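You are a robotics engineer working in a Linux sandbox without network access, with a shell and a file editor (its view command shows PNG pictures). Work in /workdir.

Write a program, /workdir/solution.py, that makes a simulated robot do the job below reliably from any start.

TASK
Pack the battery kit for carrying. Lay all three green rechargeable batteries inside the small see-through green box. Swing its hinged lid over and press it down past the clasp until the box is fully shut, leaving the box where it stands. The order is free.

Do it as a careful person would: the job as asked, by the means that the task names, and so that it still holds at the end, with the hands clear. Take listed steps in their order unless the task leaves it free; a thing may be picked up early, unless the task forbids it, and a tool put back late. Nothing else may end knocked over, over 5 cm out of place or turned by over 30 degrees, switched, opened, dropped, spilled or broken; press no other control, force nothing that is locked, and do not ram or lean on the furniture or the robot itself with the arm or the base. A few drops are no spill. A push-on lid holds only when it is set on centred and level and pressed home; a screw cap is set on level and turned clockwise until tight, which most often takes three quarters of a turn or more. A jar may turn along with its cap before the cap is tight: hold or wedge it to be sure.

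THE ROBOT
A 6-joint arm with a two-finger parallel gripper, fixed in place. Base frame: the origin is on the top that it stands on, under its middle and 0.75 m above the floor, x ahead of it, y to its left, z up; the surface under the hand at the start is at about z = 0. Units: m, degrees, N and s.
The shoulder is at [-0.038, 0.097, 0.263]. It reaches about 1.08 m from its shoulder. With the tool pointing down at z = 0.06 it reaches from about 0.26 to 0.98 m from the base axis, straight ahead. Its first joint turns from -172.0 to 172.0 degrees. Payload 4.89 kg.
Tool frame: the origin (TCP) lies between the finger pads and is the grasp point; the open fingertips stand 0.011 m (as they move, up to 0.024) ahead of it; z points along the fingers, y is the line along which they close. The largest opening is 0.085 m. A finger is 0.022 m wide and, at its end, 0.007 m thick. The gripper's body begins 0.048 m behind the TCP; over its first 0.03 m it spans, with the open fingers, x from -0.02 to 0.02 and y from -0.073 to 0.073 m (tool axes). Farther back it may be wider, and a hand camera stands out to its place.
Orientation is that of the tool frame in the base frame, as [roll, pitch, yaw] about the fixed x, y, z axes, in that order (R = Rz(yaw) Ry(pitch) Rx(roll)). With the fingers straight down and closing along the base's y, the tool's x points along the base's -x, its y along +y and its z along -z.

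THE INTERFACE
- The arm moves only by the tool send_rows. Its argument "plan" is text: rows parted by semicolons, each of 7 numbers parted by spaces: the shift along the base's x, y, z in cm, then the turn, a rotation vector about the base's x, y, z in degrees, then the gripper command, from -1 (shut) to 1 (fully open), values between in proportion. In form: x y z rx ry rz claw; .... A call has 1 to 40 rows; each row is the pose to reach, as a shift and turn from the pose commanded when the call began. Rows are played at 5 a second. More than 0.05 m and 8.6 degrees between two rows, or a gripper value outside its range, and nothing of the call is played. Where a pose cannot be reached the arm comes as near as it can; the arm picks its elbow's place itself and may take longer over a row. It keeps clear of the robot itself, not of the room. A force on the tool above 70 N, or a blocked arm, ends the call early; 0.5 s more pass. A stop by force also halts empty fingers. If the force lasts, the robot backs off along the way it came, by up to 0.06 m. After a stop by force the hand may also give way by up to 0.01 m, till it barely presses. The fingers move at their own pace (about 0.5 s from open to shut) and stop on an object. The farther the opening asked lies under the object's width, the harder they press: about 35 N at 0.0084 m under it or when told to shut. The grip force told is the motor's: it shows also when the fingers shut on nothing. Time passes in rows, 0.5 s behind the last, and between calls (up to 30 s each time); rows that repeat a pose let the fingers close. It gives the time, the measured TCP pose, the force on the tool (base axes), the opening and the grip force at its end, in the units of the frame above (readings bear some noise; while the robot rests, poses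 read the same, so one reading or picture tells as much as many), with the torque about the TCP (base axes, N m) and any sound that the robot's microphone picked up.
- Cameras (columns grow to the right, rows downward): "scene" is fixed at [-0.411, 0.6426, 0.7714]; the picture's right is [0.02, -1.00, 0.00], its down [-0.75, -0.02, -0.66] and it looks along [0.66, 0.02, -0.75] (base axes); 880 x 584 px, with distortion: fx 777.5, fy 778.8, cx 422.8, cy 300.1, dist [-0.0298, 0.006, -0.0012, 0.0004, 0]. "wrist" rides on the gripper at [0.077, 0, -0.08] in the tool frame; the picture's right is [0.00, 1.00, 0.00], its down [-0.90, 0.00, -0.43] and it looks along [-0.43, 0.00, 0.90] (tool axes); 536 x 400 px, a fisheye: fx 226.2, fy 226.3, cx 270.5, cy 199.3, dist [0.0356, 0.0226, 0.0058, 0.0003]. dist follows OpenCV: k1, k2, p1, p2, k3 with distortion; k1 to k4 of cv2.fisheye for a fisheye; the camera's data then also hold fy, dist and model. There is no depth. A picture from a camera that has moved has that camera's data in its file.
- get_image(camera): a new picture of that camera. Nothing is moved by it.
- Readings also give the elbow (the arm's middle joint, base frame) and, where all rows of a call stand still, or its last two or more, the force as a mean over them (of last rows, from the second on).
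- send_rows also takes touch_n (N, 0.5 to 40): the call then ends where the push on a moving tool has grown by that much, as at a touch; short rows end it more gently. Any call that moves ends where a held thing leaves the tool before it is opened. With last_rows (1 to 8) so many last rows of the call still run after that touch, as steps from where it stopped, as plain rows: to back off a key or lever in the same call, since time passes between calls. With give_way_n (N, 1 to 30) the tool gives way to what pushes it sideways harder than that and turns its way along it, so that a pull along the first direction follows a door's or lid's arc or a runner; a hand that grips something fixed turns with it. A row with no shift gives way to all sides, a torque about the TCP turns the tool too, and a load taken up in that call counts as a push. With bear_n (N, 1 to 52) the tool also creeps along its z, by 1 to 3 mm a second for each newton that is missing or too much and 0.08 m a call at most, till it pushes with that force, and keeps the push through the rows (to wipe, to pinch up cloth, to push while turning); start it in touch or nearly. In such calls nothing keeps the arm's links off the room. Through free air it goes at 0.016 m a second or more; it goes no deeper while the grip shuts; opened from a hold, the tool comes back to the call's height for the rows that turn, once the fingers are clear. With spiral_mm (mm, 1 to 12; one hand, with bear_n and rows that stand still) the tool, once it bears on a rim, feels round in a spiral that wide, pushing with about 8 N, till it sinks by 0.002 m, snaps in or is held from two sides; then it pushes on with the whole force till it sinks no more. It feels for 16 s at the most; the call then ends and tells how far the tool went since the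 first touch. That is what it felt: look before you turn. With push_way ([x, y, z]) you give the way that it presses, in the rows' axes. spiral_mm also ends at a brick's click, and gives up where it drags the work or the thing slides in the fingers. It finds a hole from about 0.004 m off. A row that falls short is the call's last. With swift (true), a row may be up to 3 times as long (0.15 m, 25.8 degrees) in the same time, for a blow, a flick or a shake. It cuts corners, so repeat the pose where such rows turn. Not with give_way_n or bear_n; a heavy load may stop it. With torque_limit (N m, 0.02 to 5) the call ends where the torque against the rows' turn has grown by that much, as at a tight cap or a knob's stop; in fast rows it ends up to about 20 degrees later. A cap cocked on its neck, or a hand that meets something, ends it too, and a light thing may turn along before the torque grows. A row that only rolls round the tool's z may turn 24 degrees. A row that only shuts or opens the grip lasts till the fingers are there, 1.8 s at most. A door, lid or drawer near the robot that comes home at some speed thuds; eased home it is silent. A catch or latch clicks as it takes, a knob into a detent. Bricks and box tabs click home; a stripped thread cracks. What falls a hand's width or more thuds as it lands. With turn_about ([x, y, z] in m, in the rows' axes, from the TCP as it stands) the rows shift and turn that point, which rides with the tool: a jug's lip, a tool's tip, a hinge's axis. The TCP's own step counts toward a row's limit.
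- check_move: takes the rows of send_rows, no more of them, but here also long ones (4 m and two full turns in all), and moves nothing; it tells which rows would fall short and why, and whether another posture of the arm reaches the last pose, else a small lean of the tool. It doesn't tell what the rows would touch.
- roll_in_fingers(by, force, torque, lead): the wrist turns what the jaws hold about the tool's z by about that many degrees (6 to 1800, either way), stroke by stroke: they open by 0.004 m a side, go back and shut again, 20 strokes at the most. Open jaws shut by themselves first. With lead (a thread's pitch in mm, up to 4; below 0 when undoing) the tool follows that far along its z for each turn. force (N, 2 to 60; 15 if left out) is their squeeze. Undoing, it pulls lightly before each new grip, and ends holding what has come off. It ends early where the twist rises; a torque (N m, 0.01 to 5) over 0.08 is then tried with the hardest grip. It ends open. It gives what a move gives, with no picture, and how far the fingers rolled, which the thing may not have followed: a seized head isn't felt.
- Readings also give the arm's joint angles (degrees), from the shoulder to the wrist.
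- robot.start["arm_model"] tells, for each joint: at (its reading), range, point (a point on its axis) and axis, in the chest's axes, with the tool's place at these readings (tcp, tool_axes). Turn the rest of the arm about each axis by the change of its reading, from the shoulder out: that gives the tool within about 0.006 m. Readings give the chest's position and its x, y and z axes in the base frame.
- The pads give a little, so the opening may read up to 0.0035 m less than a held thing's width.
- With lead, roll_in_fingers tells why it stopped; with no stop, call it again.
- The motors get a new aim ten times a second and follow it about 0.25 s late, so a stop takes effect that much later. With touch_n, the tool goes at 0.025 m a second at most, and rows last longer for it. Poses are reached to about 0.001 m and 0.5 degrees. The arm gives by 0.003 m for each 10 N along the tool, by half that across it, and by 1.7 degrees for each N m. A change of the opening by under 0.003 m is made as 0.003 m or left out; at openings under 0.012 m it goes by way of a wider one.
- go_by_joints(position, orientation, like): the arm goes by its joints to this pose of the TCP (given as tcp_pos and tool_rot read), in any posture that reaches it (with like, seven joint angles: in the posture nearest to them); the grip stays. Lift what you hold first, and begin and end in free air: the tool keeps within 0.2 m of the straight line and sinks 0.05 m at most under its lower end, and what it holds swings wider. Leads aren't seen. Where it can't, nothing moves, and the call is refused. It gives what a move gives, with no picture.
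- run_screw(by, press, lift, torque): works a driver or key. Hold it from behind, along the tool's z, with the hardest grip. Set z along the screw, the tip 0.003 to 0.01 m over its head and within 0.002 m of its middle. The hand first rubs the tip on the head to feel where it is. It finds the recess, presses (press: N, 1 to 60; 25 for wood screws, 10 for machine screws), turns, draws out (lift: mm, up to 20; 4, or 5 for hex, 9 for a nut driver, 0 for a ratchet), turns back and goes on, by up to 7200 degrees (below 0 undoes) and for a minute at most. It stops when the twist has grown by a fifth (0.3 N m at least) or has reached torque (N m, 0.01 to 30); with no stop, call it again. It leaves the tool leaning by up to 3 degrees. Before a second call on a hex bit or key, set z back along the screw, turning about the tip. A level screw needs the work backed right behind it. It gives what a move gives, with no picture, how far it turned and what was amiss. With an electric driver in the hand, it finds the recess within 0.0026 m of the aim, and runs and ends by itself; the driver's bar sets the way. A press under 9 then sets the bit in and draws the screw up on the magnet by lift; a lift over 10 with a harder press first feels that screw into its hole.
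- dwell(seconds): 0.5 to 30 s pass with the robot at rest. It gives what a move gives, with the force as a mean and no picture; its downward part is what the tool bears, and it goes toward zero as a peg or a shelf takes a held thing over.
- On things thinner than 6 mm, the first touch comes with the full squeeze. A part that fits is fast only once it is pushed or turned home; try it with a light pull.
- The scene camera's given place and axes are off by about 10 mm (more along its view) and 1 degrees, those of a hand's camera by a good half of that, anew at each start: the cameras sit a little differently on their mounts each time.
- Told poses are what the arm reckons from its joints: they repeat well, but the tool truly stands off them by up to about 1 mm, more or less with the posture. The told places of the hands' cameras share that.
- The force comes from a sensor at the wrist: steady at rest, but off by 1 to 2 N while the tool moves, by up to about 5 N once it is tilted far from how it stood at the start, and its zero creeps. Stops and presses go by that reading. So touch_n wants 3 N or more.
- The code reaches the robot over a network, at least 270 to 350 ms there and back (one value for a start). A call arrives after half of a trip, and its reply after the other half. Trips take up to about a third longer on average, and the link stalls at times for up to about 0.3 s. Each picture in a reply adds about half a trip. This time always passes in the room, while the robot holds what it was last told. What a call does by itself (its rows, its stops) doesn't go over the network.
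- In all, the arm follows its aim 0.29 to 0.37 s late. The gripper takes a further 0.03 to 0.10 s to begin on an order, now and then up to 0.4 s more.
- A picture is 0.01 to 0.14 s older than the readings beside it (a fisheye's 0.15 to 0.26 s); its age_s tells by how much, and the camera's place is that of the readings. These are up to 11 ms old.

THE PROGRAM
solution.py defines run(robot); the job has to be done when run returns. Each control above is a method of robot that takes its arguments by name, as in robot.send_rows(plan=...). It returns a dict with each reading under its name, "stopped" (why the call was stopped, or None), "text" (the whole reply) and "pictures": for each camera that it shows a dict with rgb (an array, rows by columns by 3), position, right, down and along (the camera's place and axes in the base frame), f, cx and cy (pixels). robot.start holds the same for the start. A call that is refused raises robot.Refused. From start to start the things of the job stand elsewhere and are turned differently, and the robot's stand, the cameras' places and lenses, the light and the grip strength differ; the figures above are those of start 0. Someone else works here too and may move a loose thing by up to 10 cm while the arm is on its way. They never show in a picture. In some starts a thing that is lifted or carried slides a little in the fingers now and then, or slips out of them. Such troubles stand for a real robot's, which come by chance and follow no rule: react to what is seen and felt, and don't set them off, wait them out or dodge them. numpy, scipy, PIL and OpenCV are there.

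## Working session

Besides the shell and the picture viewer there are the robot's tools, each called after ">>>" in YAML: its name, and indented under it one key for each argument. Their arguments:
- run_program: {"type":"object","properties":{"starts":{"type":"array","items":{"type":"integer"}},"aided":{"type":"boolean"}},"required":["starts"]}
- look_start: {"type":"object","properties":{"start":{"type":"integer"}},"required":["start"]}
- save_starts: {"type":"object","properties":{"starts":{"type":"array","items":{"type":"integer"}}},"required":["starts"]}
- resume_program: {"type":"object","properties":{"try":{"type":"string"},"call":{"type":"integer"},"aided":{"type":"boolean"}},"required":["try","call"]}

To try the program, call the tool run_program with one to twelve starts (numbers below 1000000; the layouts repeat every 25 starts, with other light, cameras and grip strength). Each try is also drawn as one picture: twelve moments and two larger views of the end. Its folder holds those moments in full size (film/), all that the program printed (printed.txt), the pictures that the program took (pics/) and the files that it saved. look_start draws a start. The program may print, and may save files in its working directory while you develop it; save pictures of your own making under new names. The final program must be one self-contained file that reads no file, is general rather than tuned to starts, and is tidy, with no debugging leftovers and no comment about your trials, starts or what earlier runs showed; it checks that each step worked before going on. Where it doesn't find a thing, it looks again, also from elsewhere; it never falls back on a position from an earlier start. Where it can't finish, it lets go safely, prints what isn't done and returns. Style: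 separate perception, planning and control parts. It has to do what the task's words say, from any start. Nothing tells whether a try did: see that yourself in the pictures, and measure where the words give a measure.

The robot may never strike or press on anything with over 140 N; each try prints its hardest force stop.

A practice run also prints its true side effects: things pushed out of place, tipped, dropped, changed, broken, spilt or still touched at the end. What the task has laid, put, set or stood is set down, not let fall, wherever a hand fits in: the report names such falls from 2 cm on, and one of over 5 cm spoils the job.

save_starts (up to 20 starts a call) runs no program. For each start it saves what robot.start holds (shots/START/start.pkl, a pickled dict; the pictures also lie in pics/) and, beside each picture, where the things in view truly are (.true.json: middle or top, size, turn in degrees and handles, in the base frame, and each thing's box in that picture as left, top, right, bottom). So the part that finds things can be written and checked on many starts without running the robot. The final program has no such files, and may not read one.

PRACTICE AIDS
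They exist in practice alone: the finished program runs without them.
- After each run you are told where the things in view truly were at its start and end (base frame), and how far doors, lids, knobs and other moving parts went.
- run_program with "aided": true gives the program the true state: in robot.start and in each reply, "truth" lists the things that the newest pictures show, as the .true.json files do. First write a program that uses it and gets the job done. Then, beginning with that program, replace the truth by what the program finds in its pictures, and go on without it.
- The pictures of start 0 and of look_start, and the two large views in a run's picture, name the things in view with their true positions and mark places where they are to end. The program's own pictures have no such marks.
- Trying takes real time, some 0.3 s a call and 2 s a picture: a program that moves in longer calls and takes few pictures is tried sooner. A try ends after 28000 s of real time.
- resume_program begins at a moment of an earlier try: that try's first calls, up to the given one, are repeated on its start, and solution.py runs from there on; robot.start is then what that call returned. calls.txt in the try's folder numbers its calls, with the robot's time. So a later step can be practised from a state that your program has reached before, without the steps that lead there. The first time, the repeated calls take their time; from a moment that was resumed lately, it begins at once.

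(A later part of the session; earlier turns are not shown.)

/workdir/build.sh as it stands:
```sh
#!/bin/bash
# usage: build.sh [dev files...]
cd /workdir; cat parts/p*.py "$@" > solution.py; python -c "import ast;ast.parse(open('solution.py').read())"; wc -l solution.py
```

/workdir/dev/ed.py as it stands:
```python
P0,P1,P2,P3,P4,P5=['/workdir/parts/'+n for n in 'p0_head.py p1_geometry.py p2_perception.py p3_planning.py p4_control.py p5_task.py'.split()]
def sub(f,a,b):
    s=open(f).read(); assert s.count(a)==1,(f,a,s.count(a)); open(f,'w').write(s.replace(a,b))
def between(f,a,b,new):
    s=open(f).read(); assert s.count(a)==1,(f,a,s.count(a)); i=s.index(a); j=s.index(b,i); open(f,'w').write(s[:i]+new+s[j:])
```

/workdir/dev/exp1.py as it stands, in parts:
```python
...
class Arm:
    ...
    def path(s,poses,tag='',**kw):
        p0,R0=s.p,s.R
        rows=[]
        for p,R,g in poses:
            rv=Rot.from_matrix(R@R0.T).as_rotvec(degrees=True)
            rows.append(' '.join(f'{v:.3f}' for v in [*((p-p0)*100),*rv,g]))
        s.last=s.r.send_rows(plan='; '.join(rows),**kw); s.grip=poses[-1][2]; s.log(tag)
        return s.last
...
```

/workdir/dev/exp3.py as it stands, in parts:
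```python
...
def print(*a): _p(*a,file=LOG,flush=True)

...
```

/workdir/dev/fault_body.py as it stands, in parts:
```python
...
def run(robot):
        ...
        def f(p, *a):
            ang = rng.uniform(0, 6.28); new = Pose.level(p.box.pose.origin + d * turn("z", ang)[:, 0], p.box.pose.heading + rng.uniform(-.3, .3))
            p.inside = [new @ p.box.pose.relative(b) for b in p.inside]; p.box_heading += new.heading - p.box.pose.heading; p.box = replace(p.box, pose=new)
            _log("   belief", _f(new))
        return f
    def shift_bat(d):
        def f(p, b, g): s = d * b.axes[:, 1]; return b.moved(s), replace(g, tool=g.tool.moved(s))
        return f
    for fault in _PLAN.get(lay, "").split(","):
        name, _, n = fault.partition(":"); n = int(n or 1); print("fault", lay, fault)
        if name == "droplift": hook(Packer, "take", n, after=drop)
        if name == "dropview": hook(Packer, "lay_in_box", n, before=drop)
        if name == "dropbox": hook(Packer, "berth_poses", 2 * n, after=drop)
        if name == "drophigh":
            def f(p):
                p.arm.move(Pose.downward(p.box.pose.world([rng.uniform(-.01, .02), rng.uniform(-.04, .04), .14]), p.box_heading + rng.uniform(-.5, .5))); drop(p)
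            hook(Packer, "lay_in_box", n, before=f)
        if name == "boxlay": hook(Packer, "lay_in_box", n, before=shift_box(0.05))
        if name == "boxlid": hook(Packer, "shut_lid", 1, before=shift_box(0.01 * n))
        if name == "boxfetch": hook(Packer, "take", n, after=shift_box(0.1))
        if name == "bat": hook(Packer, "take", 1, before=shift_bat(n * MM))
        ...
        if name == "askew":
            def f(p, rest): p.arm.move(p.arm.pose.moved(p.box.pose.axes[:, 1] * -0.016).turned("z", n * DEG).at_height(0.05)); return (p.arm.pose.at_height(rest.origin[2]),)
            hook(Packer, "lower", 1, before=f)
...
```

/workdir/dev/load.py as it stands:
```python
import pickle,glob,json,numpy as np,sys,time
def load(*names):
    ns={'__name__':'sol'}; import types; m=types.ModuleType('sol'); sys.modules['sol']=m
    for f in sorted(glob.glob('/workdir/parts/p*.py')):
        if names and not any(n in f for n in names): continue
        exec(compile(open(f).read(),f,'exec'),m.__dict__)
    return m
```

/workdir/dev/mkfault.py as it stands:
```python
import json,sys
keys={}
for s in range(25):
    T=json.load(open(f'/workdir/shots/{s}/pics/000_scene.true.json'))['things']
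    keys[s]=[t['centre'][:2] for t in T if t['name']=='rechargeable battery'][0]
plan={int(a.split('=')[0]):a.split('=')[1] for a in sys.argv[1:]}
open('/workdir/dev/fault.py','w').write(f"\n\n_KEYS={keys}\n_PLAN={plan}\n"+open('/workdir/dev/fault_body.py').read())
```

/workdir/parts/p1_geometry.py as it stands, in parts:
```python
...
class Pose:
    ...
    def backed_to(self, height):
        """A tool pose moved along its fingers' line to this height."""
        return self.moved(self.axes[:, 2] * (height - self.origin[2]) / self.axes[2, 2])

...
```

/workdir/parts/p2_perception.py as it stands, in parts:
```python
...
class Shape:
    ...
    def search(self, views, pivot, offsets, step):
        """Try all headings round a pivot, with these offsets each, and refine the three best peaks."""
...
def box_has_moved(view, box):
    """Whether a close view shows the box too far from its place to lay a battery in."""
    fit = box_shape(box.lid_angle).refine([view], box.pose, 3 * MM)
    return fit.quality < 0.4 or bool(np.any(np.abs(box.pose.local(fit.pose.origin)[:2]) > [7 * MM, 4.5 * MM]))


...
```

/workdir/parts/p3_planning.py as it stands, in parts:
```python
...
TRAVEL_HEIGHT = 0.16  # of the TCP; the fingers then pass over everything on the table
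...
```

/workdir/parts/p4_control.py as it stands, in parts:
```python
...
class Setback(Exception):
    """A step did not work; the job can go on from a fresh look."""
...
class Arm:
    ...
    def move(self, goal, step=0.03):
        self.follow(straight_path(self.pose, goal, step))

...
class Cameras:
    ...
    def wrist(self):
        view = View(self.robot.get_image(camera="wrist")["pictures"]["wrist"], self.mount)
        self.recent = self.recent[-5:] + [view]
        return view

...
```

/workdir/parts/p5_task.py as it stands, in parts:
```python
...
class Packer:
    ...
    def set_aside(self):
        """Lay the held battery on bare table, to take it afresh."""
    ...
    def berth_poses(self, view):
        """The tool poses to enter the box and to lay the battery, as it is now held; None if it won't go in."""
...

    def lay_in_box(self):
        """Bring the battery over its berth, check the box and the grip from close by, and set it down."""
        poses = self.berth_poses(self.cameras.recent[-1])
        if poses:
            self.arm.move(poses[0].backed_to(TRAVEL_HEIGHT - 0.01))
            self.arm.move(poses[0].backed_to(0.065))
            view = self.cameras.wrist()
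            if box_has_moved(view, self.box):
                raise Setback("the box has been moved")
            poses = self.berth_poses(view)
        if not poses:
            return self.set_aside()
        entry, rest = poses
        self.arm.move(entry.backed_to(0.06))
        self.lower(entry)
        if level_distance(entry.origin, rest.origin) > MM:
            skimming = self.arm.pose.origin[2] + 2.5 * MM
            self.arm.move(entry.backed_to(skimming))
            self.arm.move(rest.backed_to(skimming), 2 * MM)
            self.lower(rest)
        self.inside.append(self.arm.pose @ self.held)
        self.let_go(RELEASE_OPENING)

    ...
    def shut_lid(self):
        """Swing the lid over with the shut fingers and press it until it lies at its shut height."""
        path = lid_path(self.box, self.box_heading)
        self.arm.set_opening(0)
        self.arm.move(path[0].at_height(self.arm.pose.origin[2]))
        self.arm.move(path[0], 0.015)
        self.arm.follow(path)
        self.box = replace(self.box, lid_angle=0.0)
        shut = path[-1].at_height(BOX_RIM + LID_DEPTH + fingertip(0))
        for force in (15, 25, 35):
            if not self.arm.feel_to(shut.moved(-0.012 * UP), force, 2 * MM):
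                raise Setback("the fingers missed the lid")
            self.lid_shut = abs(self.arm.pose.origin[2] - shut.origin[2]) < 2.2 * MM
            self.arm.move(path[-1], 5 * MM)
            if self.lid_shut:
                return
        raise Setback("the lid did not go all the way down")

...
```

>>> run_program:
  starts: [17,18,19,20,21,22,23,24]
  aided: true

```text
start 17: the program ran to its end; ended at 189 s after 114 calls; force stops 0; side effects: none; picture: runs/015_start17/film.png
truly, at the start (base frame, m): rechargeable battery middle [0.076, -0.787, 0.007], turned -25.0 degrees; green box top [0.207, -0.6, 0.002], turned 90.0 degrees; rechargeable battery middle [0.484, -0.584, 0.007], turned -15.0 degrees; rechargeable battery middle [0.115, -0.339, 0.007], turned 115.0 degrees; green box lid middle [0.149, -0.6, 0.055], turned to 115.0 degrees (shut 0.0, open 115.0); green box middle [0.207, -0.6, 0.011], turned 90.0 degrees; test button middle [0.357, -0.33, 0.021], slid to -0.0 (shut 0.0, open 0.003); battery tester middle [0.397, -0.33, 0.016], turned -90.0 degrees
truly, at the end (base frame, m): rechargeable battery middle [0.206, -0.586, 0.009], turned -179.0 degrees; green box top [0.207, -0.599, 0.002], turned 90.0 degrees; rechargeable battery middle [0.207, -0.558, 0.009], turned 180.0 degrees; rechargeable battery middle [0.207, -0.618, 0.009], turned 0.0 degrees; green box lid middle [0.21, -0.599, 0.028], turned to -0.0 degrees (shut 0.0, open 115.0); green box middle [0.207, -0.599, 0.011], turned 90.0 degrees; test button middle [0.357, -0.33, 0.021], slid to -0.0 (shut 0.0, open 0.003); battery tester middle [0.397, -0.33, 0.016], turned -90.0 degrees
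truly, parts that move: green box lid turns from 0 (shut) to 115 (open) degrees: 115 at the start, -0 to 115 on the way, -0 at the end; test button slides from 0 (shut) to 3 (open) mm: -0 at the start, -0 to -0 on the way, -0 at the end; tester spring slides from 0 (shut) to 3 (open) mm: -0 at the start, -0 to -0 on the way, -0 at the end; charger switch slides from 0 (shut) to 14 (open) mm: 0 at the start, 0 to 0 on the way, 0 at the end; tester needle turns from 0 (shut) to 85 (open) degrees: 0 at the start, 0 to 0 on the way, 0 at the end; front charger spring slides from 0 (shut) to 3 (open) mm: -0 at the start, -0 to -0 on the way, -0 at the end; back charger spring slides from 0 (shut) to 3 (open) mm: -0 at the start, -0 to -0 on the way, -0 at the end
fault 17 
Done: the three batteries lie in the box, and its lid is shut.

start 18: the program ran to its end; ended at 231 s after 135 calls; force stops 0; side effects: none; picture: runs/015_start18/film.png
truly, at the start (base frame, m): rechargeable battery middle [0.642, -0.282, 0.007], turned -58.0 degrees; green box top [0.574, -0.362, 0.002], turned 135.0 degrees; rechargeable battery middle [0.675, 0.004, 0.007], turned -103.0 degrees; rechargeable battery middle [0.339, -0.206, 0.007], turned -26.0 degrees; green box lid middle [0.533, -0.403, 0.055], turned to 115.0 degrees (shut 0.0, open 115.0)
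truly, at the end (base frame, m): rechargeable battery middle [0.547, -0.335, 0.009], turned -135.0 degrees; green box top [0.573, -0.361, 0.002], turned 135.0 degrees; rechargeable battery middle [0.587, -0.376, 0.009], turned 45.0 degrees; rechargeable battery middle [0.566, -0.355, 0.009], turned -135.0 degrees; green box lid middle [0.576, -0.359, 0.028], turned to -0.0 degrees (shut 0.0, open 115.0); green box middle [0.574, -0.361, 0.011], turned 135.0 degrees; test button middle [0.489, -0.065, 0.021], slid to -0.0 (shut 0.0, open 0.003); battery tester middle [0.518, -0.037, 0.016], turned -45.0 degrees
truly, parts that move: green box lid turns from 0 (shut) to 115 (open) degrees: 115 at the start, -0 to 115 on the way, -0 at the end; test button slides from 0 (shut) to 3 (open) mm: -0 at the start, -0 to -0 on the way, -0 at the end; tester spring slides from 0 (shut) to 3 (open) mm: -0 at the start, -0 to -0 on the way, -0 at the end; tester needle turns from 0 (shut) to 85 (open) degrees: 0 at the start, 0 to 0 on the way, 0 at the end; charger switch slides from 0 (shut) to 14 (open) mm: 0 at the start, 0 to 0 on the way, 0 at the end; back charger spring slides from 0 (shut) to 3 (open) mm: -0 at the start, -0 to -0 on the way, -0 at the end; front charger spring slides from 0 (shut) to 3 (open) mm: -0 at the start, -0 to -0 on the way, -0 at the end
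fault 18 droplift:1
fault 18 dropbox:3
Trying again: the battery slipped out of the fingers.
Trying again: the battery slipped out of the fingers.
Done: the three batteries lie in the box, and its lid is shut.

start 19: the program ran to its end; ended at 249 s after 145 calls; force stops 0; side effects: none; picture: runs/015_start19/film.png
truly, at the start (base frame, m): rechargeable battery middle [0.723, -0.499, 0.007], turned -58.0 degrees; green box top [0.445, -0.403, 0.002], turned 135.0 degrees; rechargeable battery middle [0.583, -0.081, 0.007], turned 100.0 degrees; rechargeable battery middle [0.491, -0.255, 0.007], turned 31.0 degrees; green box lid middle [0.405, -0.444, 0.055], turned to 115.0 degrees (shut 0.0, open 115.0); green box middle [0.446, -0.403, 0.011], turned 135.0 degrees; test button middle [0.361, -0.106, 0.021], slid to -0.0 (shut 0.0, open 0.003); tester spring middle [0.361, -0.07, 0.025], slid to -0.0 (shut 0.0, open 0.003); screwdriver middle [0.218, -0.045, 0.008], turned -25.0 degrees; battery tester middle [0.389, -0.078, 0.016], turned -45.0 degrees
truly, at the end (base frame, m): rechargeable battery middle [0.418, -0.377, 0.009], turned -132.0 degrees; green box top [0.446, -0.403, 0.002], turned 135.0 degrees; rechargeable battery middle [0.439, -0.396, 0.009], turned -135.0 degrees; rechargeable battery middle [0.46, -0.416, 0.009], turned -135.0 degrees; green box lid middle [0.448, -0.4, 0.028], turned to -0.0 degrees (shut 0.0, open 115.0); green box middle [0.446, -0.402, 0.011], turned 135.0 degrees; test button middle [0.361, -0.106, 0.021], slid to -0.0 (shut 0.0, open 0.003); battery tester middle [0.389, -0.078, 0.016], turned -45.0 degrees; tester spring middle [0.361, -0.07, 0.025], slid to -0.0 (shut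 0.0, open 0.003)
truly, parts that move: green box lid turns from 0 (shut) to 115 (open) degrees: 115 at the start, -0 to 115 on the way, -0 at the end; test button slides from 0 (shut) to 3 (open) mm: -0 at the start, -0 to -0 on the way, -0 at the end; tester spring slides from 0 (shut) to 3 (open) mm: -0 at the start, -0 to -0 on the way, -0 at the end; tester needle turns from 0 (shut) to 85 (open) degrees: 0 at the start, 0 to 0 on the way, 0 at the end; charger switch slides from 0 (shut) to 14 (open) mm: 0 at the start, 0 to 0 on the way, 0 at the end; front charger spring slides from 0 (shut) to 3 (open) mm: -0 at the start, -0 to -0 on the way, -0 at the end; back charger spring slides from 0 (shut) to 3 (open) mm: -0 at the start, -0 to -0 on the way, -0 at the end
fault 19 dropview:2
fault 19 nopress
Trying again: the battery slipped out of the fingers.
Trying again: the fingers missed the lid.
Done: the three batteries lie in the box, and its lid is shut.

start 20: the program ran to its end; ended at 215 s after 120 calls; force stops 0; side effects: none; picture: runs/015_start20/film.png
truly, at the start (base frame, m): rechargeable battery middle [0.779, -0.502, 0.007], turned -24.0 degrees; green box top [0.584, -0.372, 0.002], turned 135.0 degrees; rechargeable battery middle [0.696, 0.025, 0.007], turned -135.0 degrees; rechargeable battery middle [0.284, -0.264, 0.007], turned 73.0 degrees; green box lid middle [0.543, -0.413, 0.055], turned to 115.0 degrees (shut 0.0, open 115.0); battery tester middle [0.528, -0.047, 0.016], turned -45.0 degrees; test button middle [0.499, -0.075, 0.021], slid to -0.0 (shut 0.0, open 0.003); battery charger middle [0.431, 0.177, 0.02], turned -45.0 degrees; front charger spring middle [0.411, 0.192, 0.033],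 slid to -0.0 (shut 0.0, open 0.003); charger switch middle [0.393, 0.173, 0.03], slid to 0.0 (shut 0.0, open 0.014); back charger spring middle [0.436, 0.217, 0.033], slid to -0.0 (shut 0.0, open 0.003); screwdriver middle [0.357, -0.014, 0.008], turned -25.0 degrees; battery charger cord middle [0.537, 0.314, 0.016]; battery charger plug middle [0.6, 0.373, 0.11], turned -45.0 degrees; green box middle [0.584, -0.372, 0.011], turned 135.0 degrees
truly, at the end (base frame, m): rechargeable battery middle [0.559, -0.347, 0.009], turned 45.0 degrees; green box top [0.585, -0.373, 0.002], turned 135.0 degrees; rechargeable battery middle [0.609, -0.397, 0.009], turned -135.0 degrees; rechargeable battery middle [0.585, -0.374, 0.009], turned -135.0 degrees; green box lid middle [0.587, -0.37, 0.028], turned to -0.0 degrees (shut 0.0, open 115.0); green box middle [0.585, -0.372, 0.011], turned 135.0 degrees; test button middle [0.499, -0.075, 0.021], slid to -0.0 (shut 0.0, open 0.003); battery tester middle [0.528, -0.047, 0.016], turned -45.0 degrees; tester spring middle [0.5, -0.039, 0.025], slid to -0.0 (shut 0.0, open 0.003); artificial plant middle [0.954, -0.554, 0.031], turned -84.0 degrees; tub lid middle [1.063, -0.273, 0.105], turned -45.0 degrees; storage tub middle [1.063, -0.273, 0.052], turned -45.0 degrees
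truly, parts that move: green box lid turns from 0 (shut) to 115 (open) degrees: 115 at the start, -0 to 115 on the way, -0 at the end; test button slides from 0 (shut) to 3 (open) mm: -0 at the start, -0 to -0 on the way, -0 at the end; front charger spring slides from 0 (shut) to 3 (open) mm: -0 at the start, -0 to -0 on the way, -0 at the end; charger switch slides from 0 (shut) to 14 (open) mm: 0 at the start, 0 to 0 on the way, 0 at the end; back charger spring slides from 0 (shut) to 3 (open) mm: -0 at the start, -0 to -0 on the way, -0 at the end; tester spring slides from 0 (shut) to 3 (open) mm: -0 at the start, -0 to -0 on the way, -0 at the end; tester needle turns from 0 (shut) to 85 (open) degrees: 0 at the start, 0 to 0 on the way, 0 at the end; light button slides from 0 (shut) to 3 (open) mm: -0 at the start, -0 to -0 on the way, -0 at the end
fault 20 berth
fault 20 reverse
Done: the three batteries lie in the box, and its lid is shut.

start 21: the program ran to its end; ended at 233 s after 137 calls; force stops 0; side effects: none; picture: runs/015_start21/film.png
truly, at the start (base frame, m): rechargeable battery middle [0.786, -0.013, 0.007], turned -40.0 degrees; green box top [0.779, 0.15, 0.002], turned 180.0 degrees; rechargeable battery middle [0.823, 0.315, 0.007], turned 69.0 degrees; rechargeable battery middle [0.515, 0.064, 0.007], turned -140.0 degrees; green box lid middle [0.779, 0.092, 0.055], turned to 115.0 degrees (shut 0.0, open 115.0); screwdriver middle [0.366, 0.242, 0.008], turned 20.0 degrees; test button middle [0.509, 0.3, 0.021], slid to -0.0 (shut 0.0, open 0.003); battery tester middle [0.509, 0.34, 0.016], turned 0.0 degrees; green box middle [0.779, 0.15, 0.011], turned 180.0 degrees
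truly, at the end (base frame, m): rechargeable battery middle [0.736, 0.188, 0.009], turned -88.0 degrees; green box top [0.775, 0.192, 0.002], turned -178.0 degrees; rechargeable battery middle [0.794, 0.192, 0.009], turned -87.0 degrees; rechargeable battery middle [0.763, 0.19, 0.009], turned 93.0 degrees; green box lid middle [0.775, 0.196, 0.028], turned to -0.0 degrees (shut 0.0, open 115.0); green box middle [0.775, 0.193, 0.011], turned -178.0 degrees; test button middle [0.509, 0.3, 0.021], slid to -0.0 (shut 0.0, open 0.003); artificial plant middle [1.066, 0.283, 0.031], turned -39.0 degrees; battery tester middle [0.509, 0.34, 0.016], turned 0.0 degrees
truly, parts that move: green box lid turns from 0 (shut) to 115 (open) degrees: 115 at the start, -0 to 115 on the way, -0 at the end; test button slides from 0 (shut) to 3 (open) mm: -0 at the start, -0 to -0 on the way, -0 at the end; tester spring slides from 0 (shut) to 3 (open) mm: -0 at the start, -0 to -0 on the way, -0 at the end; tester needle turns from 0 (shut) to 85 (open) degrees: 0 at the start, 0 to 0 on the way, 0 at the end
fault 21 askew:80
fault 21 boxlid:6
Trying again: the fingers missed the lid.
Done: the three batteries lie in the box, and its lid is shut.

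start 22: the program ran to its end; ended at 207 s after 124 calls; force stops 0; side effects: none; picture: runs/015_start22/film.png
truly, at the start (base frame, m): rechargeable battery middle [0.621, -0.695, 0.007], turned 170.0 degrees; green box top [0.445, -0.404, 0.002], turned 135.0 degrees; rechargeable battery middle [0.59, -0.129, 0.007], turned -149.0 degrees; rechargeable battery middle [0.4, -0.272, 0.007], turned -59.0 degrees; green box lid middle [0.404, -0.445, 0.055], turned to 115.0 degrees (shut 0.0, open 115.0); green box middle [0.445, -0.403, 0.011], turned 135.0 degrees
truly, at the end (base frame, m): rechargeable battery middle [0.414, -0.376, 0.009], turned 47.0 degrees; green box top [0.444, -0.403, 0.002], turned 135.0 degrees; rechargeable battery middle [0.457, -0.418, 0.009], turned 45.0 degrees; rechargeable battery middle [0.425, -0.388, 0.009], turned -133.0 degrees; green box lid middle [0.446, -0.401, 0.028], turned to -0.0 degrees (shut 0.0, open 115.0); green box middle [0.444, -0.403, 0.011], turned 135.0 degrees; test button middle [0.36, -0.107, 0.021], slid to -0.0 (shut 0.0, open 0.003); battery tester middle [0.388, -0.078, 0.016], turned -45.0 degrees; tester spring middle [0.36, -0.07, 0.025], slid to -0.0 (shut 0.0, open 0.003)
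truly, parts that move: green box lid turns from 0 (shut) to 115 (open) degrees: 115 at the start, -0 to 115 on the way, -0 at the end; test button slides from 0 (shut) to 3 (open) mm: -0 at the start, -0 to -0 on the way, -0 at the end; tester spring slides from 0 (shut) to 3 (open) mm: -0 at the start, -0 to -0 on the way, -0 at the end; tester needle turns from 0 (shut) to 85 (open) degrees: 0 at the start, 0 to 0 on the way, 0 at the end; charger switch slides from 0 (shut) to 14 (open) mm: 0 at the start, 0 to 0 on the way, 0 at the end; front charger spring slides from 0 (shut) to 3 (open) mm: -0 at the start, -0 to -0 on the way, -0 at the end; back charger spring slides from 0 (shut) to 3 (open) mm: -0 at the start, -0 to -0 on the way, -0 at the end
fault 22 noscene
Done: the three batteries lie in the box, and its lid is shut.

start 23: the program ran to its end; ended at 239 s after 141 calls; force stops 0; side effects: none; picture: runs/015_start23/film.png
truly, at the start (base frame, m): rechargeable battery middle [0.049, 0.366, 0.007], turned -71.0 degrees; green box top [0.15, 0.609, 0.002], turned 90.0 degrees; rechargeable battery middle [0.534, 0.549, 0.007], turned 19.0 degrees; rechargeable battery middle [0.029, 0.886, 0.007], turned 81.0 degrees; green box lid middle [0.092, 0.609, 0.055], turned to 115.0 degrees (shut 0.0, open 115.0); green box middle [0.151, 0.609, 0.011], turned 90.0 degrees
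truly, at the end (base frame, m): rechargeable battery middle [0.14, 0.59, 0.009], turned -6.0 degrees; green box top [0.143, 0.609, 0.002], turned 83.0 degrees; rechargeable battery middle [0.142, 0.618, 0.009], turned 172.0 degrees; rechargeable battery middle [0.146, 0.646, 0.009], turned 174.0 degrees; green box lid middle [0.147, 0.609, 0.028], turned to -0.0 degrees (shut 0.0, open 115.0); green box middle [0.144, 0.609, 0.011], turned 83.0 degrees; test button middle [0.3, 0.879, 0.021], slid to -0.0 (shut 0.0, open 0.003); battery tester middle [0.34, 0.879, 0.016], turned -90.0 degrees
truly, parts that move: green box lid turns from 0 (shut) to 115 (open) degrees: 115 at the start, -0 to 115 on the way, -0 at the end; test button slides from 0 (shut) to 3 (open) mm: -0 at the start, -0 to -0 on the way, -0 at the end; tester spring slides from 0 (shut) to 3 (open) mm: -0 at the start, -0 to -0 on the way, -0 at the end; charger switch slides from 0 (shut) to 14 (open) mm: 0 at the start, 0 to 0 on the way, 0 at the end
fault 23 boxlay:2
fault 23 boxfetch:1
fault 23 bat:12
Trying again: the hand met something on its way to a battery.
Trying again: the box has been moved.
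Done: the three batteries lie in the box, and its lid is shut.

start 24: the program ran to its end; ended at 136 s after 84 calls; force stops 0; side effects: none; picture: runs/015_start24/film.png
truly, at the start (base frame, m): rechargeable battery middle [0.745, -0.373, 0.007], turned -83.0 degrees; green box top [0.564, -0.285, 0.002], turned 135.0 degrees; rechargeable battery middle [0.675, -0.191, 0.007], turned -33.0 degrees; rechargeable battery middle [0.284, -0.27, 0.007], turned -72.0 degrees; green box lid middle [0.523, -0.326, 0.055], turned to 115.0 degrees (shut 0.0, open 115.0)
truly, at the end (base frame, m): rechargeable battery middle [0.745, -0.373, 0.007], turned -83.0 degrees; green box top [0.564, -0.285, 0.002], turned 135.0 degrees; rechargeable battery middle [0.621, -0.437, 0.007], turned -75.0 degrees; rechargeable battery middle [0.55, -0.272, 0.009], turned -135.0 degrees; green box lid middle [0.523, -0.326, 0.055], turned to 115.0 degrees (shut 0.0, open 115.0); green box middle [0.564, -0.284, 0.011], turned 135.0 degrees; artificial plant middle [0.954, -0.553, 0.031], turned -84.0 degrees
truly, parts that move: green box lid turns from 0 (shut) to 115 (open) degrees: 115 at the start, 115 to 115 on the way, 115 at the end; test button slides from 0 (shut) to 3 (open) mm: -0 at the start, -0 to -0 on the way, -0 at the end; tester spring slides from 0 (shut) to 3 (open) mm: -0 at the start, -0 to -0 on the way, -0 at the end; light button slides from 0 (shut) to 3 (open) mm: -0 at the start, -0 to -0 on the way, -0 at the end; tester needle turns from 0 (shut) to 85 (open) degrees: 0 at the start, 0 to 0 on the way, 0 at the end; charger switch slides from 0 (shut) to 14 (open) mm: 0 at the start, 0 to 0 on the way, 0 at the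 end
fault 24 bat:40
fault 24 giveup:2
Trying again: the fingers did not close on the battery.
Not done: test. 1 of 3 batteries lie in the box, and its lid is not shut.
```

```bash
cd /workdir && ls runs/010_start201 | grep -v pkl; python - <<'E'
import re,glob,json,numpy as np
for run in sorted(glob.glob('runs/009_*')+glob.glob('runs/010_*')):
    s=int(run.split('start')[1])%25
    T=np.array([t['centre'][:2] for t in json.load(open(f'shots/{s}/pics/000_scene.true.json'))['things'] if t['name']=='rechargeable battery'])*1e3
    L=open(run+'/log.txt').read().splitlines(); out=[]; g=None; fb=None
    for i,l in enumerate(L):
        if 'plan_grasp -> G' in l: g=np.array(re.search(r'P\((.*?) h',l)[1].split(','),float)
        if l.startswith('take'): out.append(f"| d{np.linalg.norm(T-g[:2],axis=1).min():.0f}")
        if 'battery_in_hand' in l:
            m=re.search(r'P\((.*?),.* t(\d+)',l); out.append(f"{float(m[1]):.0f}/{m[2]}" if m else 'None')
    print(run[5:],*out)
E
grep -h "FAULT\|!!\|make_room\|plan_sweep\|set_aside\|locate_box\|^lay_in\|^shut" runs/015_start2[01]/log.txt | cut -c1-150
```

```text
calls.txt
film
film.png
log.txt
pics
printed.txt
solution.py
009_start111 | d1 3/2 3/2 | d5 -1/7 0/7 | d1 -0/2 -0/2
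009_start114 | d1 1/2 1/2 | d1 0/2 -0/2 | d1 0/2 0/2
009_start115 | d1 1/5 1/5 | d0 2/2 1/2 | d0 -0/3 -0/3
009_start127 | d15 | d110 1/2 1/2 | d6 -4/2 -4/2 | d1 0/2 0/2
009_start133 | d1 -0/2 -0/2 | d8 | d94 3/2 3/2 | d1 1/2 0/2
010_start1013 | d0 2/4 1/2 | d1 0/2 1/2 | d1 1/4 -0/2
010_start1116 | d1 -1/4 0/4 | d2 0/2 0/2 | d1 0/4 1/4
010_start1217 | d0 -0/2 -1/0 | d0 -0/2 -1/2 | d0 | d0 | d0 | d1 | d0 | d13 -2/1 -2/1
010_start1302 | d16 | d110 0/4 0/2 | d1 0/2 -0/2 | d1 1/4 1/2
010_start201 | d1 0/2 0/2 | d5 5/2 5/2 | d0 1/2 1/2
010_start303 | d1 -0/2 -0/2 | d0 0/4 0/2 | d1 0/2 -0/2
010_start405 | d1 0/2 0/2 | d1 -2/2 -1/2 | d2 -1/0 -2/2
010_start506 | d0 -1/2 -1/2 | d0 -0/4 -0/2 | d1 1/4 1/2
010_start607 | d1 -1/2 -2/2 | d1 -2/0 -1/2 | d1 -1/0 -0/2
010_start709 | d4 -5/2 -5/2 | d2 -1/2 -1/2 | d1 -0/2 -0/2
010_start810 | d0 -1/2 -1/2 | d4 5/6 5/5 | d2 1/6 -0/5
010_start912 | d1 1/4 1/2 | d1 1/2 1/2 | d6 -2/13 -2/11
locate_box t=0.0
lay_in_box t=52.5 inside []
lay_in_box t=97.1 inside [P(-0.1,17.8,9.2 h-0 t0)]
   FAULT after let_go
make_room t=114.4 inside [P(0.6,-15.5,9.2 h180 t0) P(-0.1,17.8,9.2 h-0 t0)]
   plan_sweep -> [1.0 18.0 -18.0] (0.0s)
lay_in_box t=168.4 inside [P(0.4,36.6,9.2 h1 t0) P(0.5,-34.3,9.2 h180 t0)]
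shut_lid t=185.7 inside [P(-0.4,-0.5,9.2 h180 t0) P(-0.4,36.6,9.2 h0 t0) P(0.3,-35.1,9.2 h180 t0)]
locate_box t=0.0
lay_in_box t=45.5 inside []
   FAULT lower
make_room t=62.4 inside [P(-0.3,2.8,9.2 h175 t0)]
   plan_sweep -> [-21.0 18.0] (0.0s)
lay_in_box t=109.2 inside [P(-1.6,35.6,9.2 h-180 t0)]
lay_in_box t=160.5 inside [P(-1.8,41.1,9.2 h-180 t0) P(0.1,12.0,9.2 h0 t0)]
   FAULT shut_lid
shut_lid t=176.4 inside [P(0.5,-19.0,9.2 h-180 t0) P(-1.7,40.9,9.2 h-180 t0) P(0.2,11.5,9.2 h-0 t0)]
!! shut_lid: the fingers missed the lid
locate_box t=204.6
shut_lid t=207.5 inside [P(-0.2,-18.6,9.2 h-180 t0) P(-2.8,39.4,9.2 h179 t0) P(-0.6,11.7,9.2 h-0 t0)]
```

```bash
cd /workdir/dev && python - <<'E'
from ed import *
between(P5,"    def lay_in_box(self):","        entry, rest = poses",'''    def confirm_box(self):
        """A new view, provided that it shows the box still in its place."""
        view = self.cameras.wrist()
        if box_has_moved(view, self.box):
            raise Setback("the box has been moved")
        return view

    def lay_in_box(self):
        """Bring the battery over its berth, checking the box and the grip on the way, and set it down."""
        poses = self.berth_poses(self.cameras.recent[-1])
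        for height in (TRAVEL_HEIGHT - 0.02, 0.065):
            if poses:
                self.arm.move(poses[0].backed_to(height))
                poses = self.berth_poses(self.confirm_box())
        if not poses:
            return self.set_aside()
''')
sub(P5,"""        self.arm.move(path[0], 0.015)
""","""        self.arm.move(path[0], 0.015)
        self.confirm_box()
""")
sub(P2,"too far from its place to lay a battery in","too far from its place to work on it")
s=open('fault_body.py').read()
s=s.replace("def f(p, rest): p.arm","def f(p, rest, n=n): p.arm").replace('"berth_poses", 2 * n','"berth_poses", 3 * n')
open('fault_body.py','w').write(s)
E
cd .. && python dev/mkfault.py 0=drophigh:1 4=drophigh:3 8=drophigh:2 11=askew:85,boxlid:6 14=askew:50,boxlay:2 && ./build.sh dev/trace.py dev/fault.py
```

```text
1548 solution.py
```

>>> run_program:
  starts: [0,4,8,11,14]
  aided: true

```text
start 0: the program ran to its end; ended at 215 s after 118 calls; force stops 0; side effects: green case was pushed out of place; nimh cell was dropped, not set down; picture: runs/016_start0/film.png
truly, at the start (base frame, m): rechargeable battery middle [0.28, 0.678, 0.007], turned -91.0 degrees; green box top [0.114, 0.75, 0.002], turned 90.0 degrees; rechargeable battery middle [0.226, 0.591, 0.007], turned 77.0 degrees; rechargeable battery middle [-0.019, 0.899, 0.007], turned 23.0 degrees; green box lid middle [0.056, 0.75, 0.055], turned to 115.0 degrees (shut 0.0, open 115.0); artificial plant middle [0.283, 0.284, 0.031], turned -129.0 degrees; plush puppy middle [0.44, 0.281, 0.018]; tub lid middle [0.559, 0.405, 0.105], turned -90.0 degrees; plush flower middle [0.292, 0.151, 0.018]; striped plush pig middle [0.384, 0.149, 0.026]; storage tub middle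 [0.559, 0.405, 0.052], turned -90.0 degrees; light button middle [0.454, 0.168, 0.014], slid to -0.0 (shut 0.0, open 0.003); drive stick middle [0.412, 0.096, 0.037], turned to -0.0 degrees (shut 0.0, open 25.0); remote control middle [0.441, 0.129, 0.012], turned -136.0 degrees
truly, at the end (base frame, m): rechargeable battery middle [0.28, 0.678, 0.007], turned -91.0 degrees; green box top [0.101, 0.928, 0.002], turned 117.0 degrees; rechargeable battery middle [0.106, 0.957, 0.009], turned 96.0 degrees; rechargeable battery middle [-0.019, 0.899, 0.007], turned 23.0 degrees; green box lid middle [0.05, 0.902, 0.055], turned to 115.0 degrees (shut 0.0, open 115.0); green box middle [0.101, 0.928, 0.011], turned 117.0 degrees; battery tester middle [0.304, 1.02, 0.016], turned -90.0 degrees; screwdriver middle [0.207, 1.163, 0.008], turned -70.0 degrees
truly, parts that move: green box lid turns from 0 (shut) to 115 (open) degrees: 115 at the start, 115 to 115 on the way, 115 at the end; light button slides from 0 (shut) to 3 (open) mm: -0 at the start, -0 to -0 on the way, -0 at the end; drive stick turns from 0 (shut) to 25 (open) degrees: -0 at the start, -0 to -0 on the way, -0 at the end; test button slides from 0 (shut) to 3 (open) mm: -0 at the start, -0 to -0 on the way, -0 at the end; tester spring slides from 0 (shut) to 3 (open) mm: -0 at the start, -0 to -0 on the way, -0 at the end; charger switch slides from 0 (shut) to 14 (open) mm: 0 at the start, 0 to 0 on the way, 0 at the end
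fault 0 drophigh:1
Trying again: the battery slipped out of the fingers.
Trying again: a move fell short.
Not done: the box is out of reach. 1 of 3 batteries lie in the box, and its lid is not shut.

start 4: the program ran to its end; ended at 290 s after 166 calls; force stops 0; side effects: nimh cell was dropped, not set down; picture: runs/016_start4/film.png
truly, at the start (base frame, m): rechargeable battery middle [0.808, 0.095, 0.007], turned -106.0 degrees; green box top [0.721, 0.15, 0.002], turned -180.0 degrees; rechargeable battery middle [0.847, 0.16, 0.007], turned -155.0 degrees; rechargeable battery middle [0.69, 0.06, 0.007], turned -22.0 degrees; green box lid middle [0.721, 0.092, 0.055], turned to 115.0 degrees (shut 0.0, open 115.0)
truly, at the end (base frame, m): rechargeable battery middle [0.693, 0.143, 0.009], turned 92.0 degrees; green box top [0.719, 0.151, 0.002], turned -179.0 degrees; rechargeable battery middle [0.678, 0.149, 0.009], turned 91.0 degrees; rechargeable battery middle [0.716, 0.175, 0.009], turned -179.0 degrees; green box lid middle [0.719, 0.154, 0.028], turned to -0.0 degrees (shut 0.0, open 115.0); green box middle [0.719, 0.152, 0.011], turned -179.0 degrees; battery tester middle [0.451, 0.34, 0.016], turned 0.0 degrees; artificial plant middle [1.066, 0.283, 0.031], turned -39.0 degrees
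truly, parts that move: green box lid turns from 0 (shut) to 115 (open) degrees: 115 at the start, -0 to 115 on the way, -0 at the end; test button slides from 0 (shut) to 3 (open) mm: -0 at the start, -0 to -0 on the way, -0 at the end; tester spring slides from 0 (shut) to 3 (open) mm: -0 at the start, -0 to -0 on the way, -0 at the end; tester needle turns from 0 (shut) to 85 (open) degrees: 0 at the start, 0 to 0 on the way, 0 at the end
fault 4 drophigh:3
Trying again: the battery slipped out of the fingers.
Done: the three batteries lie in the box, and its lid is shut.

start 8: the program ran to its end; ended at 263 s after 165 calls; force stops 0; side effects: nimh cell was dropped, not set down; picture: runs/016_start8/film.png
truly, at the start (base frame, m): rechargeable battery middle [0.799, 0.066, 0.007], turned -167.0 degrees; green box top [0.6, 0.103, 0.002], turned -180.0 degrees; rechargeable battery middle [0.463, 0.133, 0.007], turned 125.0 degrees; rechargeable battery middle [0.638, 0.036, 0.007], turned -171.0 degrees; green box lid middle [0.6, 0.045, 0.055], turned to 115.0 degrees (shut 0.0, open 115.0); green box middle [0.6, 0.103, 0.011], turned -180.0 degrees; test button middle [0.33, 0.253, 0.021], slid to -0.0 (shut 0.0, open 0.003); battery tester middle [0.33, 0.293, 0.016], turned 0.0 degrees; screwdriver middle [0.187, 0.195, 0.008], turned 20.0 degrees
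truly, at the end (base frame, m): rechargeable battery middle [0.562, 0.101, 0.009], turned 89.0 degrees; green box top [0.601, 0.102, 0.002], turned 179.0 degrees; rechargeable battery middle [0.591, 0.1, 0.009], turned 89.0 degrees; rechargeable battery middle [0.623, 0.096, 0.009], turned -113.0 degrees; green box lid middle [0.601, 0.105, 0.028], turned to -0.0 degrees (shut 0.0, open 115.0); green box middle [0.601, 0.102, 0.011], turned 179.0 degrees; test button middle [0.33, 0.253, 0.021], slid to -0.0 (shut 0.0, open 0.003); battery tester middle [0.33, 0.293, 0.016], turned 0.0 degrees
truly, parts that move: green box lid turns from 0 (shut) to 115 (open) degrees: 115 at the start, -0 to 115 on the way, -0 at the end; test button slides from 0 (shut) to 3 (open) mm: -0 at the start, -0 to -0 on the way, -0 at the end; tester spring slides from 0 (shut) to 3 (open) mm: -0 at the start, -0 to -0 on the way, -0 at the end; tester needle turns from 0 (shut) to 85 (open) degrees: 0 at the start, 0 to 0 on the way, 0 at the end; charger switch slides from 0 (shut) to 14 (open) mm: 0 at the start, 0 to 0 on the way, 0 at the end
fault 8 drophigh:2
Trying again: a battery is no longer where it lay.
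Trying again: the battery slipped out of the fingers.
Trying again: a battery is no longer where it lay.
Trying again: a battery is no longer where it lay.
Done: the three batteries lie in the box, and its lid is shut.

start 11: the program ran to its end; ended at 653 s after 347 calls; force stops 0; side effects: none; picture: runs/016_start11/film.png
truly, at the start (base frame, m): rechargeable battery middle [0.556, 0.146, 0.007], turned -157.0 degrees; green box top [0.489, 0.43, 0.002], turned 45.0 degrees; rechargeable battery middle [0.75, 0.442, 0.007], turned 129.0 degrees; rechargeable battery middle [0.731, 0.639, 0.007], turned -80.0 degrees; green box lid middle [0.448, 0.471, 0.055], turned to 115.0 degrees (shut 0.0, open 115.0); green box middle [0.49, 0.43, 0.011], turned 45.0 degrees
truly, at the end (base frame, m): rechargeable battery middle [0.506, 0.441, 0.009], turned -130.0 degrees; green box top [0.503, 0.439, 0.002], turned 45.0 degrees; rechargeable battery middle [0.75, 0.442, 0.007], turned 129.0 degrees; rechargeable battery middle [0.731, 0.639, 0.007], turned -80.0 degrees; green box lid middle [0.462, 0.479, 0.055], turned to 115.0 degrees (shut 0.0, open 115.0); green box middle [0.503, 0.438, 0.011], turned 45.0 degrees; test button middle [0.786, 0.515, 0.021], slid to -0.0 (shut 0.0, open 0.003); battery tester middle [0.815, 0.486, 0.016], turned -135.0 degrees; tester spring middle [0.823, 0.514, 0.025], slid to -0.0 (shut 0.0, open 0.003); tester needle middle [0.836, 0.477, 0.02], turned to 0.0 degrees (shut 0.0, open 85.0)
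truly, parts that move: green box lid turns from 0 (shut) to 115 (open) degrees: 115 at the start, 115 to 115 on the way, 115 at the end; test button slides from 0 (shut) to 3 (open) mm: -0 at the start, -0 to -0 on the way, -0 at the end; tester spring slides from 0 (shut) to 3 (open) mm: -0 at the start, -0 to -0 on the way, -0 at the end; tester needle turns from 0 (shut) to 85 (open) degrees: 0 at the start, 0 to 0 on the way, 0 at the end
fault 11 askew:85
fault 11 boxlid:6
Trying again: the fingers found no gap between the batteries.
Trying again: a battery offers no way to take it.
Trying again: the fingers found no gap between the batteries.
Trying again: the fingers found no gap between the batteries.
Trying again: the fingers found no gap between the batteries.
Trying again: the fingers found no gap between the batteries.
Trying again: the fingers found no gap between the batteries.
Trying again: the fingers found no gap between the batteries.
Trying again: the fingers found no gap between the batteries.
Trying again: the fingers found no gap between the batteries.
Trying again: the fingers found no gap between the batteries.
Trying again: the fingers found no gap between the batteries.
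Trying again: the fingers found no gap between the batteries.
Trying again: the fingers found no gap between the batteries.
Trying again: the fingers found no gap between the batteries.
Trying again: the fingers found no gap between the batteries.
Trying again: the fingers found no gap between the batteries.
Trying again: the fingers found no gap between the batteries.
Trying again: the fingers found no gap between the batteries.
Trying again: the fingers found no gap between the batteries.
Trying again: the fingers found no gap between the batteries.
Trying again: the fingers found no gap between the batteries.
Trying again: the fingers found no gap between the batteries.
Trying again: the fingers found no gap between the batteries.
Trying again: the fingers found no gap between the batteries.
Trying again: the fingers found no gap between the batteries.
Trying again: a battery offers no way to take it.
Trying again: the fingers found no gap between the batteries.
Trying again: the fingers found no gap between the batteries.
Trying again: the fingers found no gap between the batteries.
Trying again: the fingers found no gap between the batteries.
Trying again: the fingers found no gap between the batteries.
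Trying again: the fingers found no gap between the batteries.
Trying again: the fingers found no gap between the batteries.
Trying again: the fingers found no gap between the batteries.
Trying again: the fingers found no gap between the batteries.
Trying again: the fingers found no gap between the batteries.
Trying again: the fingers found no gap between the batteries.
Not done: too many steps failed. 1 of 3 batteries lie in the box, and its lid is not shut.

start 14: the program ran to its end; ended at 256 s after 153 calls; force stops 0; side effects: none; picture: runs/016_start14/film.png
truly, at the start (base frame, m): rechargeable battery middle [0.846, -0.185, 0.007], turned -63.0 degrees; green box top [0.584, -0.264, 0.002], turned 135.0 degrees; rechargeable battery middle [0.741, -0.172, 0.007], turned 11.0 degrees; rechargeable battery middle [0.562, -0.009, 0.007], turned 99.0 degrees; green box lid middle [0.543, -0.305, 0.055], turned to 115.0 degrees (shut 0.0, open 115.0); battery tester middle [0.527, 0.061, 0.016], turned -45.0 degrees; test button middle [0.499, 0.033, 0.021], slid to -0.0 (shut 0.0, open 0.003); battery charger middle [0.431, 0.177, 0.02], turned -45.0 degrees; back charger spring middle [0.436, 0.218, 0.033], slid to -0.0 (shut 0.0, open 0.003); front charger spring middle [0.41, 0.192, 0.033], slid to -0.0 (shut 0.0, open 0.003); charger switch middle [0.393, 0.173, 0.03], slid to 0.0 (shut 0.0, open 0.014); battery charger plug middle [0.6, 0.374, 0.11], turned -45.0 degrees; green box middle [0.585, -0.264, 0.011], turned 135.0 degrees; screwdriver middle [0.357, 0.093, 0.008], turned -25.0 degrees; battery charger cord middle [0.537, 0.314, 0.016]
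truly, at the end (base frame, m): rechargeable battery middle [0.556, -0.237, 0.009], turned 46.0 degrees; green box top [0.584, -0.263, 0.002], turned 135.0 degrees; rechargeable battery middle [0.598, -0.276, 0.009], turned -135.0 degrees; rechargeable battery middle [0.576, -0.255, 0.009], turned 49.0 degrees; green box lid middle [0.586, -0.26, 0.028], turned to -0.0 degrees (shut 0.0, open 115.0); green box middle [0.584, -0.262, 0.011], turned 135.0 degrees; test button middle [0.499, 0.033, 0.021], slid to -0.0 (shut 0.0, open 0.003); battery tester middle [0.527, 0.061, 0.016], turned -45.0 degrees
truly, parts that move: green box lid turns from 0 (shut) to 115 (open) degrees: 115 at the start, -0 to 115 on the way, -0 at the end; test button slides from 0 (shut) to 3 (open) mm: -0 at the start, -0 to -0 on the way, -0 at the end; back charger spring slides from 0 (shut) to 3 (open) mm: -0 at the start, -0 to -0 on the way, -0 at the end; front charger spring slides from 0 (shut) to 3 (open) mm: -0 at the start, -0 to -0 on the way, -0 at the end; charger switch slides from 0 (shut) to 14 (open) mm: 0 at the start, 0 to 0 on the way, 0 at the end; tester spring slides from 0 (shut) to 3 (open) mm: -0 at the start, -0 to -0 on the way, -0 at the end; tester needle turns from 0 (shut) to 85 (open) degrees: 0 at the start, 0 to 0 on the way, 0 at the end
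fault 14 askew:50
fault 14 boxlay:2
Trying again: the box has been moved.
Done: the three batteries lie in the box, and its lid is shut.
```

```bash
cd /workdir && sed -n '/FAULT/,$p' runs/016_start0/log.txt | cut -c1-200 | head -24; echo ======; sed -n '/FAULT/,$p' runs/016_start11/log.txt | cut -c1-160 | grep -v "track_box\|^inspect" | head -30; echo =====; grep -B7 "!! pick_up" runs/016_start8/log.txt | cut -c1-200 | grep -v "^pick_up\|plan_grasp"
```

```text
   FAULT lay_in_box
      #35 rows t=59.5 P(128.0,751.4,140.3 h-26 t0) F[-0.6, 0.4, 0.3] w0.0295  ['heard: thud']
lay_in_box t=57.8 inside []
   battery_in_hand -> None (0.0s)
   plan_berth -> [18.0 18.0] (0.0s)
set_aside t=57.8
!! set_aside: the battery slipped out of the fingers
!! lay_in_box: the battery slipped out of the fingers
recover t=61.3
inspect_box t=63.7
   #40 pic 8 wrist P(27.0,750.2,149.6 h-0 t0) w0.0
   track_box -> Box(P(103.2,754.4,0.0 h2 t0) lid115) (0.2s)
   find_batteries -> [P(-19.0,899.7,7.2 h23 t0) P(118.0,766.2,9.3 h74 t0)] (0.2s)
   plan_berth -> None (0.0s)
make_room t=66.1 inside [P(15.1,11.4,9.2 h72 t0)]
   plan_grasp -> None (0.8s)
   plan_sweep -> [-28.0 18.0] (0.0s)
      #43 rows t=74.1 P(104.0,726.7,28.7 h2 t0) F[0.2, 0.3, 0.4] w0.0  []
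inspect_box t=83.7
   #49 pic 9 wrist P(15.9,751.2,149.9 h1 t0) w0.0
   track_box -> None (0.2s)
locate_box t=85.9
   find_box -> Box(P(105.0,782.9,0.0 h7 t0) lid115) (0.1s)
   #52 pic 10 wrist P(18.7,773.0,149.9 h7 t0) w0.0
======
   FAULT lower
      #40 rows t=66.9 P(491.9,429.8,27.5 h-130 t2) F[0.1, 0.3, 1.0] w0.0141 stopped in row 10: the force on the tool changed by as much as was asked; the comman
   #45 pic 10 wrist P(428.9,491.1,149.9 h-45 t0) w0.0176
   find_batteries -> [P(491.6,430.5,9.3 h-129 t0)] (0.0s)
   plan_berth -> None (0.0s)
make_room t=75.1 inside [P(0.7,2.0,9.2 h-84 t0)]
   plan_grasp -> None (0.8s)
   plan_sweep -> [-28.0 18.0] (0.0s)
      #49 rows t=84.5 P(470.5,409.4,33.9 h-45 t0) F[-0.8, -0.2, 1.8] w0.0 stopped in row 8: the force on the tool changed by as much as was asked; the commanded
!! make_room: the fingers found no gap between the batteries
recover t=84.5
   #54 pic 11 wrist P(427.7,491.7,149.5 h-45 t0) w0.0
   find_batteries -> [P(492.4,431.1,9.3 h-129 t0)] (0.0s)
   plan_berth -> None (0.0s)
make_room t=91.8 inside [P(0.9,2.4,9.2 h-84 t0)]
   plan_grasp -> Grasp(P(481.3,414.2,30.9 h-132 t36) o20 c7.09) (0.8s)
pick_up t=91.8
   plan_grasp -> Grasp(P(481.3,414.2,30.9 h-132 t36) o20 c7.09) (0.8s)
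   #58 pic 12 wrist P(431.9,333.3,160.6 h-132 t36) w0.0
   find_batteries -> [P(752.0,442.9,7.2 h130 t0) P(491.3,430.2,9.3 h-129 t0)] (0.1s)
   plan_grasp -> None (0.8s)
!! pick_up: a battery offers no way to take it
!! make_room: a battery offers no way to take it
recover t=99.7
   #62 pic 13 wrist P(428.3,492.2,150.2 h-45 t0) w0.0
   find_batteries -> [P(492.2,431.3,9.3 h-129 t0)] (0.0s)
   plan_berth -> None (0.0s)
make_room t=108.4 inside [P(1.0,2.3,9.2 h-84 t0)]
   plan_grasp -> None (0.8s)
   plan_sweep -> [-28.0 18.0] (0.0s)
=====
   #46 pic 11 wrist P(420.3,141.6,170.4 h-161 t5) w0.0176
   find_batteries -> [P(464.2,132.9,7.2 h124 t0)] (0.0s)
   #50 pic 12 wrist P(464.3,132.6,159.9 h124 t0) w0.0176
   find_batteries -> [] (0.0s)
!! pick_up: a battery is no longer where it lay
--
   #105 pic 21 wrist P(534.3,101.9,169.5 h-169 t15) w0.0
   find_batteries -> [P(463.6,132.9,7.2 h124 t0) P(564.5,100.6,9.3 h92 t0) P(623.5,95.6,9.3 h-111 t0)] (0.3s)
   #109 pic 22 wrist P(463.9,134.1,160.1 h124 t0) w0.0
   find_batteries -> [] (0.0s)
!! pick_up: a battery is no longer where it lay
--
   #116 pic 24 wrist P(437.4,125.5,170.1 h-164 t6) w0.0
   find_batteries -> [P(464.0,133.0,7.2 h124 t0)] (0.1s)
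   #120 pic 25 wrist P(464.1,133.9,159.6 h124 t0) w0.0
   find_batteries -> [] (0.0s)
!! pick_up: a battery is no longer where it lay
```

```bash
cd /workdir && cat dev/v.py; ls runs/016_start0/film
```

```text
# usage: v.py run n1 n2 ... : gamma-lifted wrist pictures over their greenness
from load import *
import cv2
S=load('p0','p1','p2'); ims=[]
for a in sys.argv[1:]:
    run,n=a.split(':'); f=glob.glob(f'runs/*{run}/{int(n):02d}_*.pkl')[-1]
    p=list(pickle.load(open(f,'rb'))['pictures'].values())[0]; v=S.View(p)
    rgb=np.clip(255*(v.rgb[:,:,::-1]/255.)**.75,0,255).astype(np.uint8); g=cv2.cvtColor(np.clip((v.raw_colours[...,0]+.1)/.8*255,0,255).astype(np.uint8),cv2.COLOR_GRAY2BGR)
    ims.append(np.vstack([cv2.resize(x,(536,400))[:300] for x in (rgb,g)])); cv2.putText(ims[-1],a,(5,15),0,.5,(0,255,255))
cv2.imwrite('out/a.png',np.hstack(ims))
00_0s.png
01_20s.png
02_32s.png
03_51s.png
04_64s.png
05_84s.png
06_101s.png
07_122s.png
08_137s.png
09_162s.png
10_186s.png
11_215s.png
```

```bash
cd /workdir && python dev/v.py 016_start8:11 016_start8:12 016_start0:8
```

```text
(no output)
```

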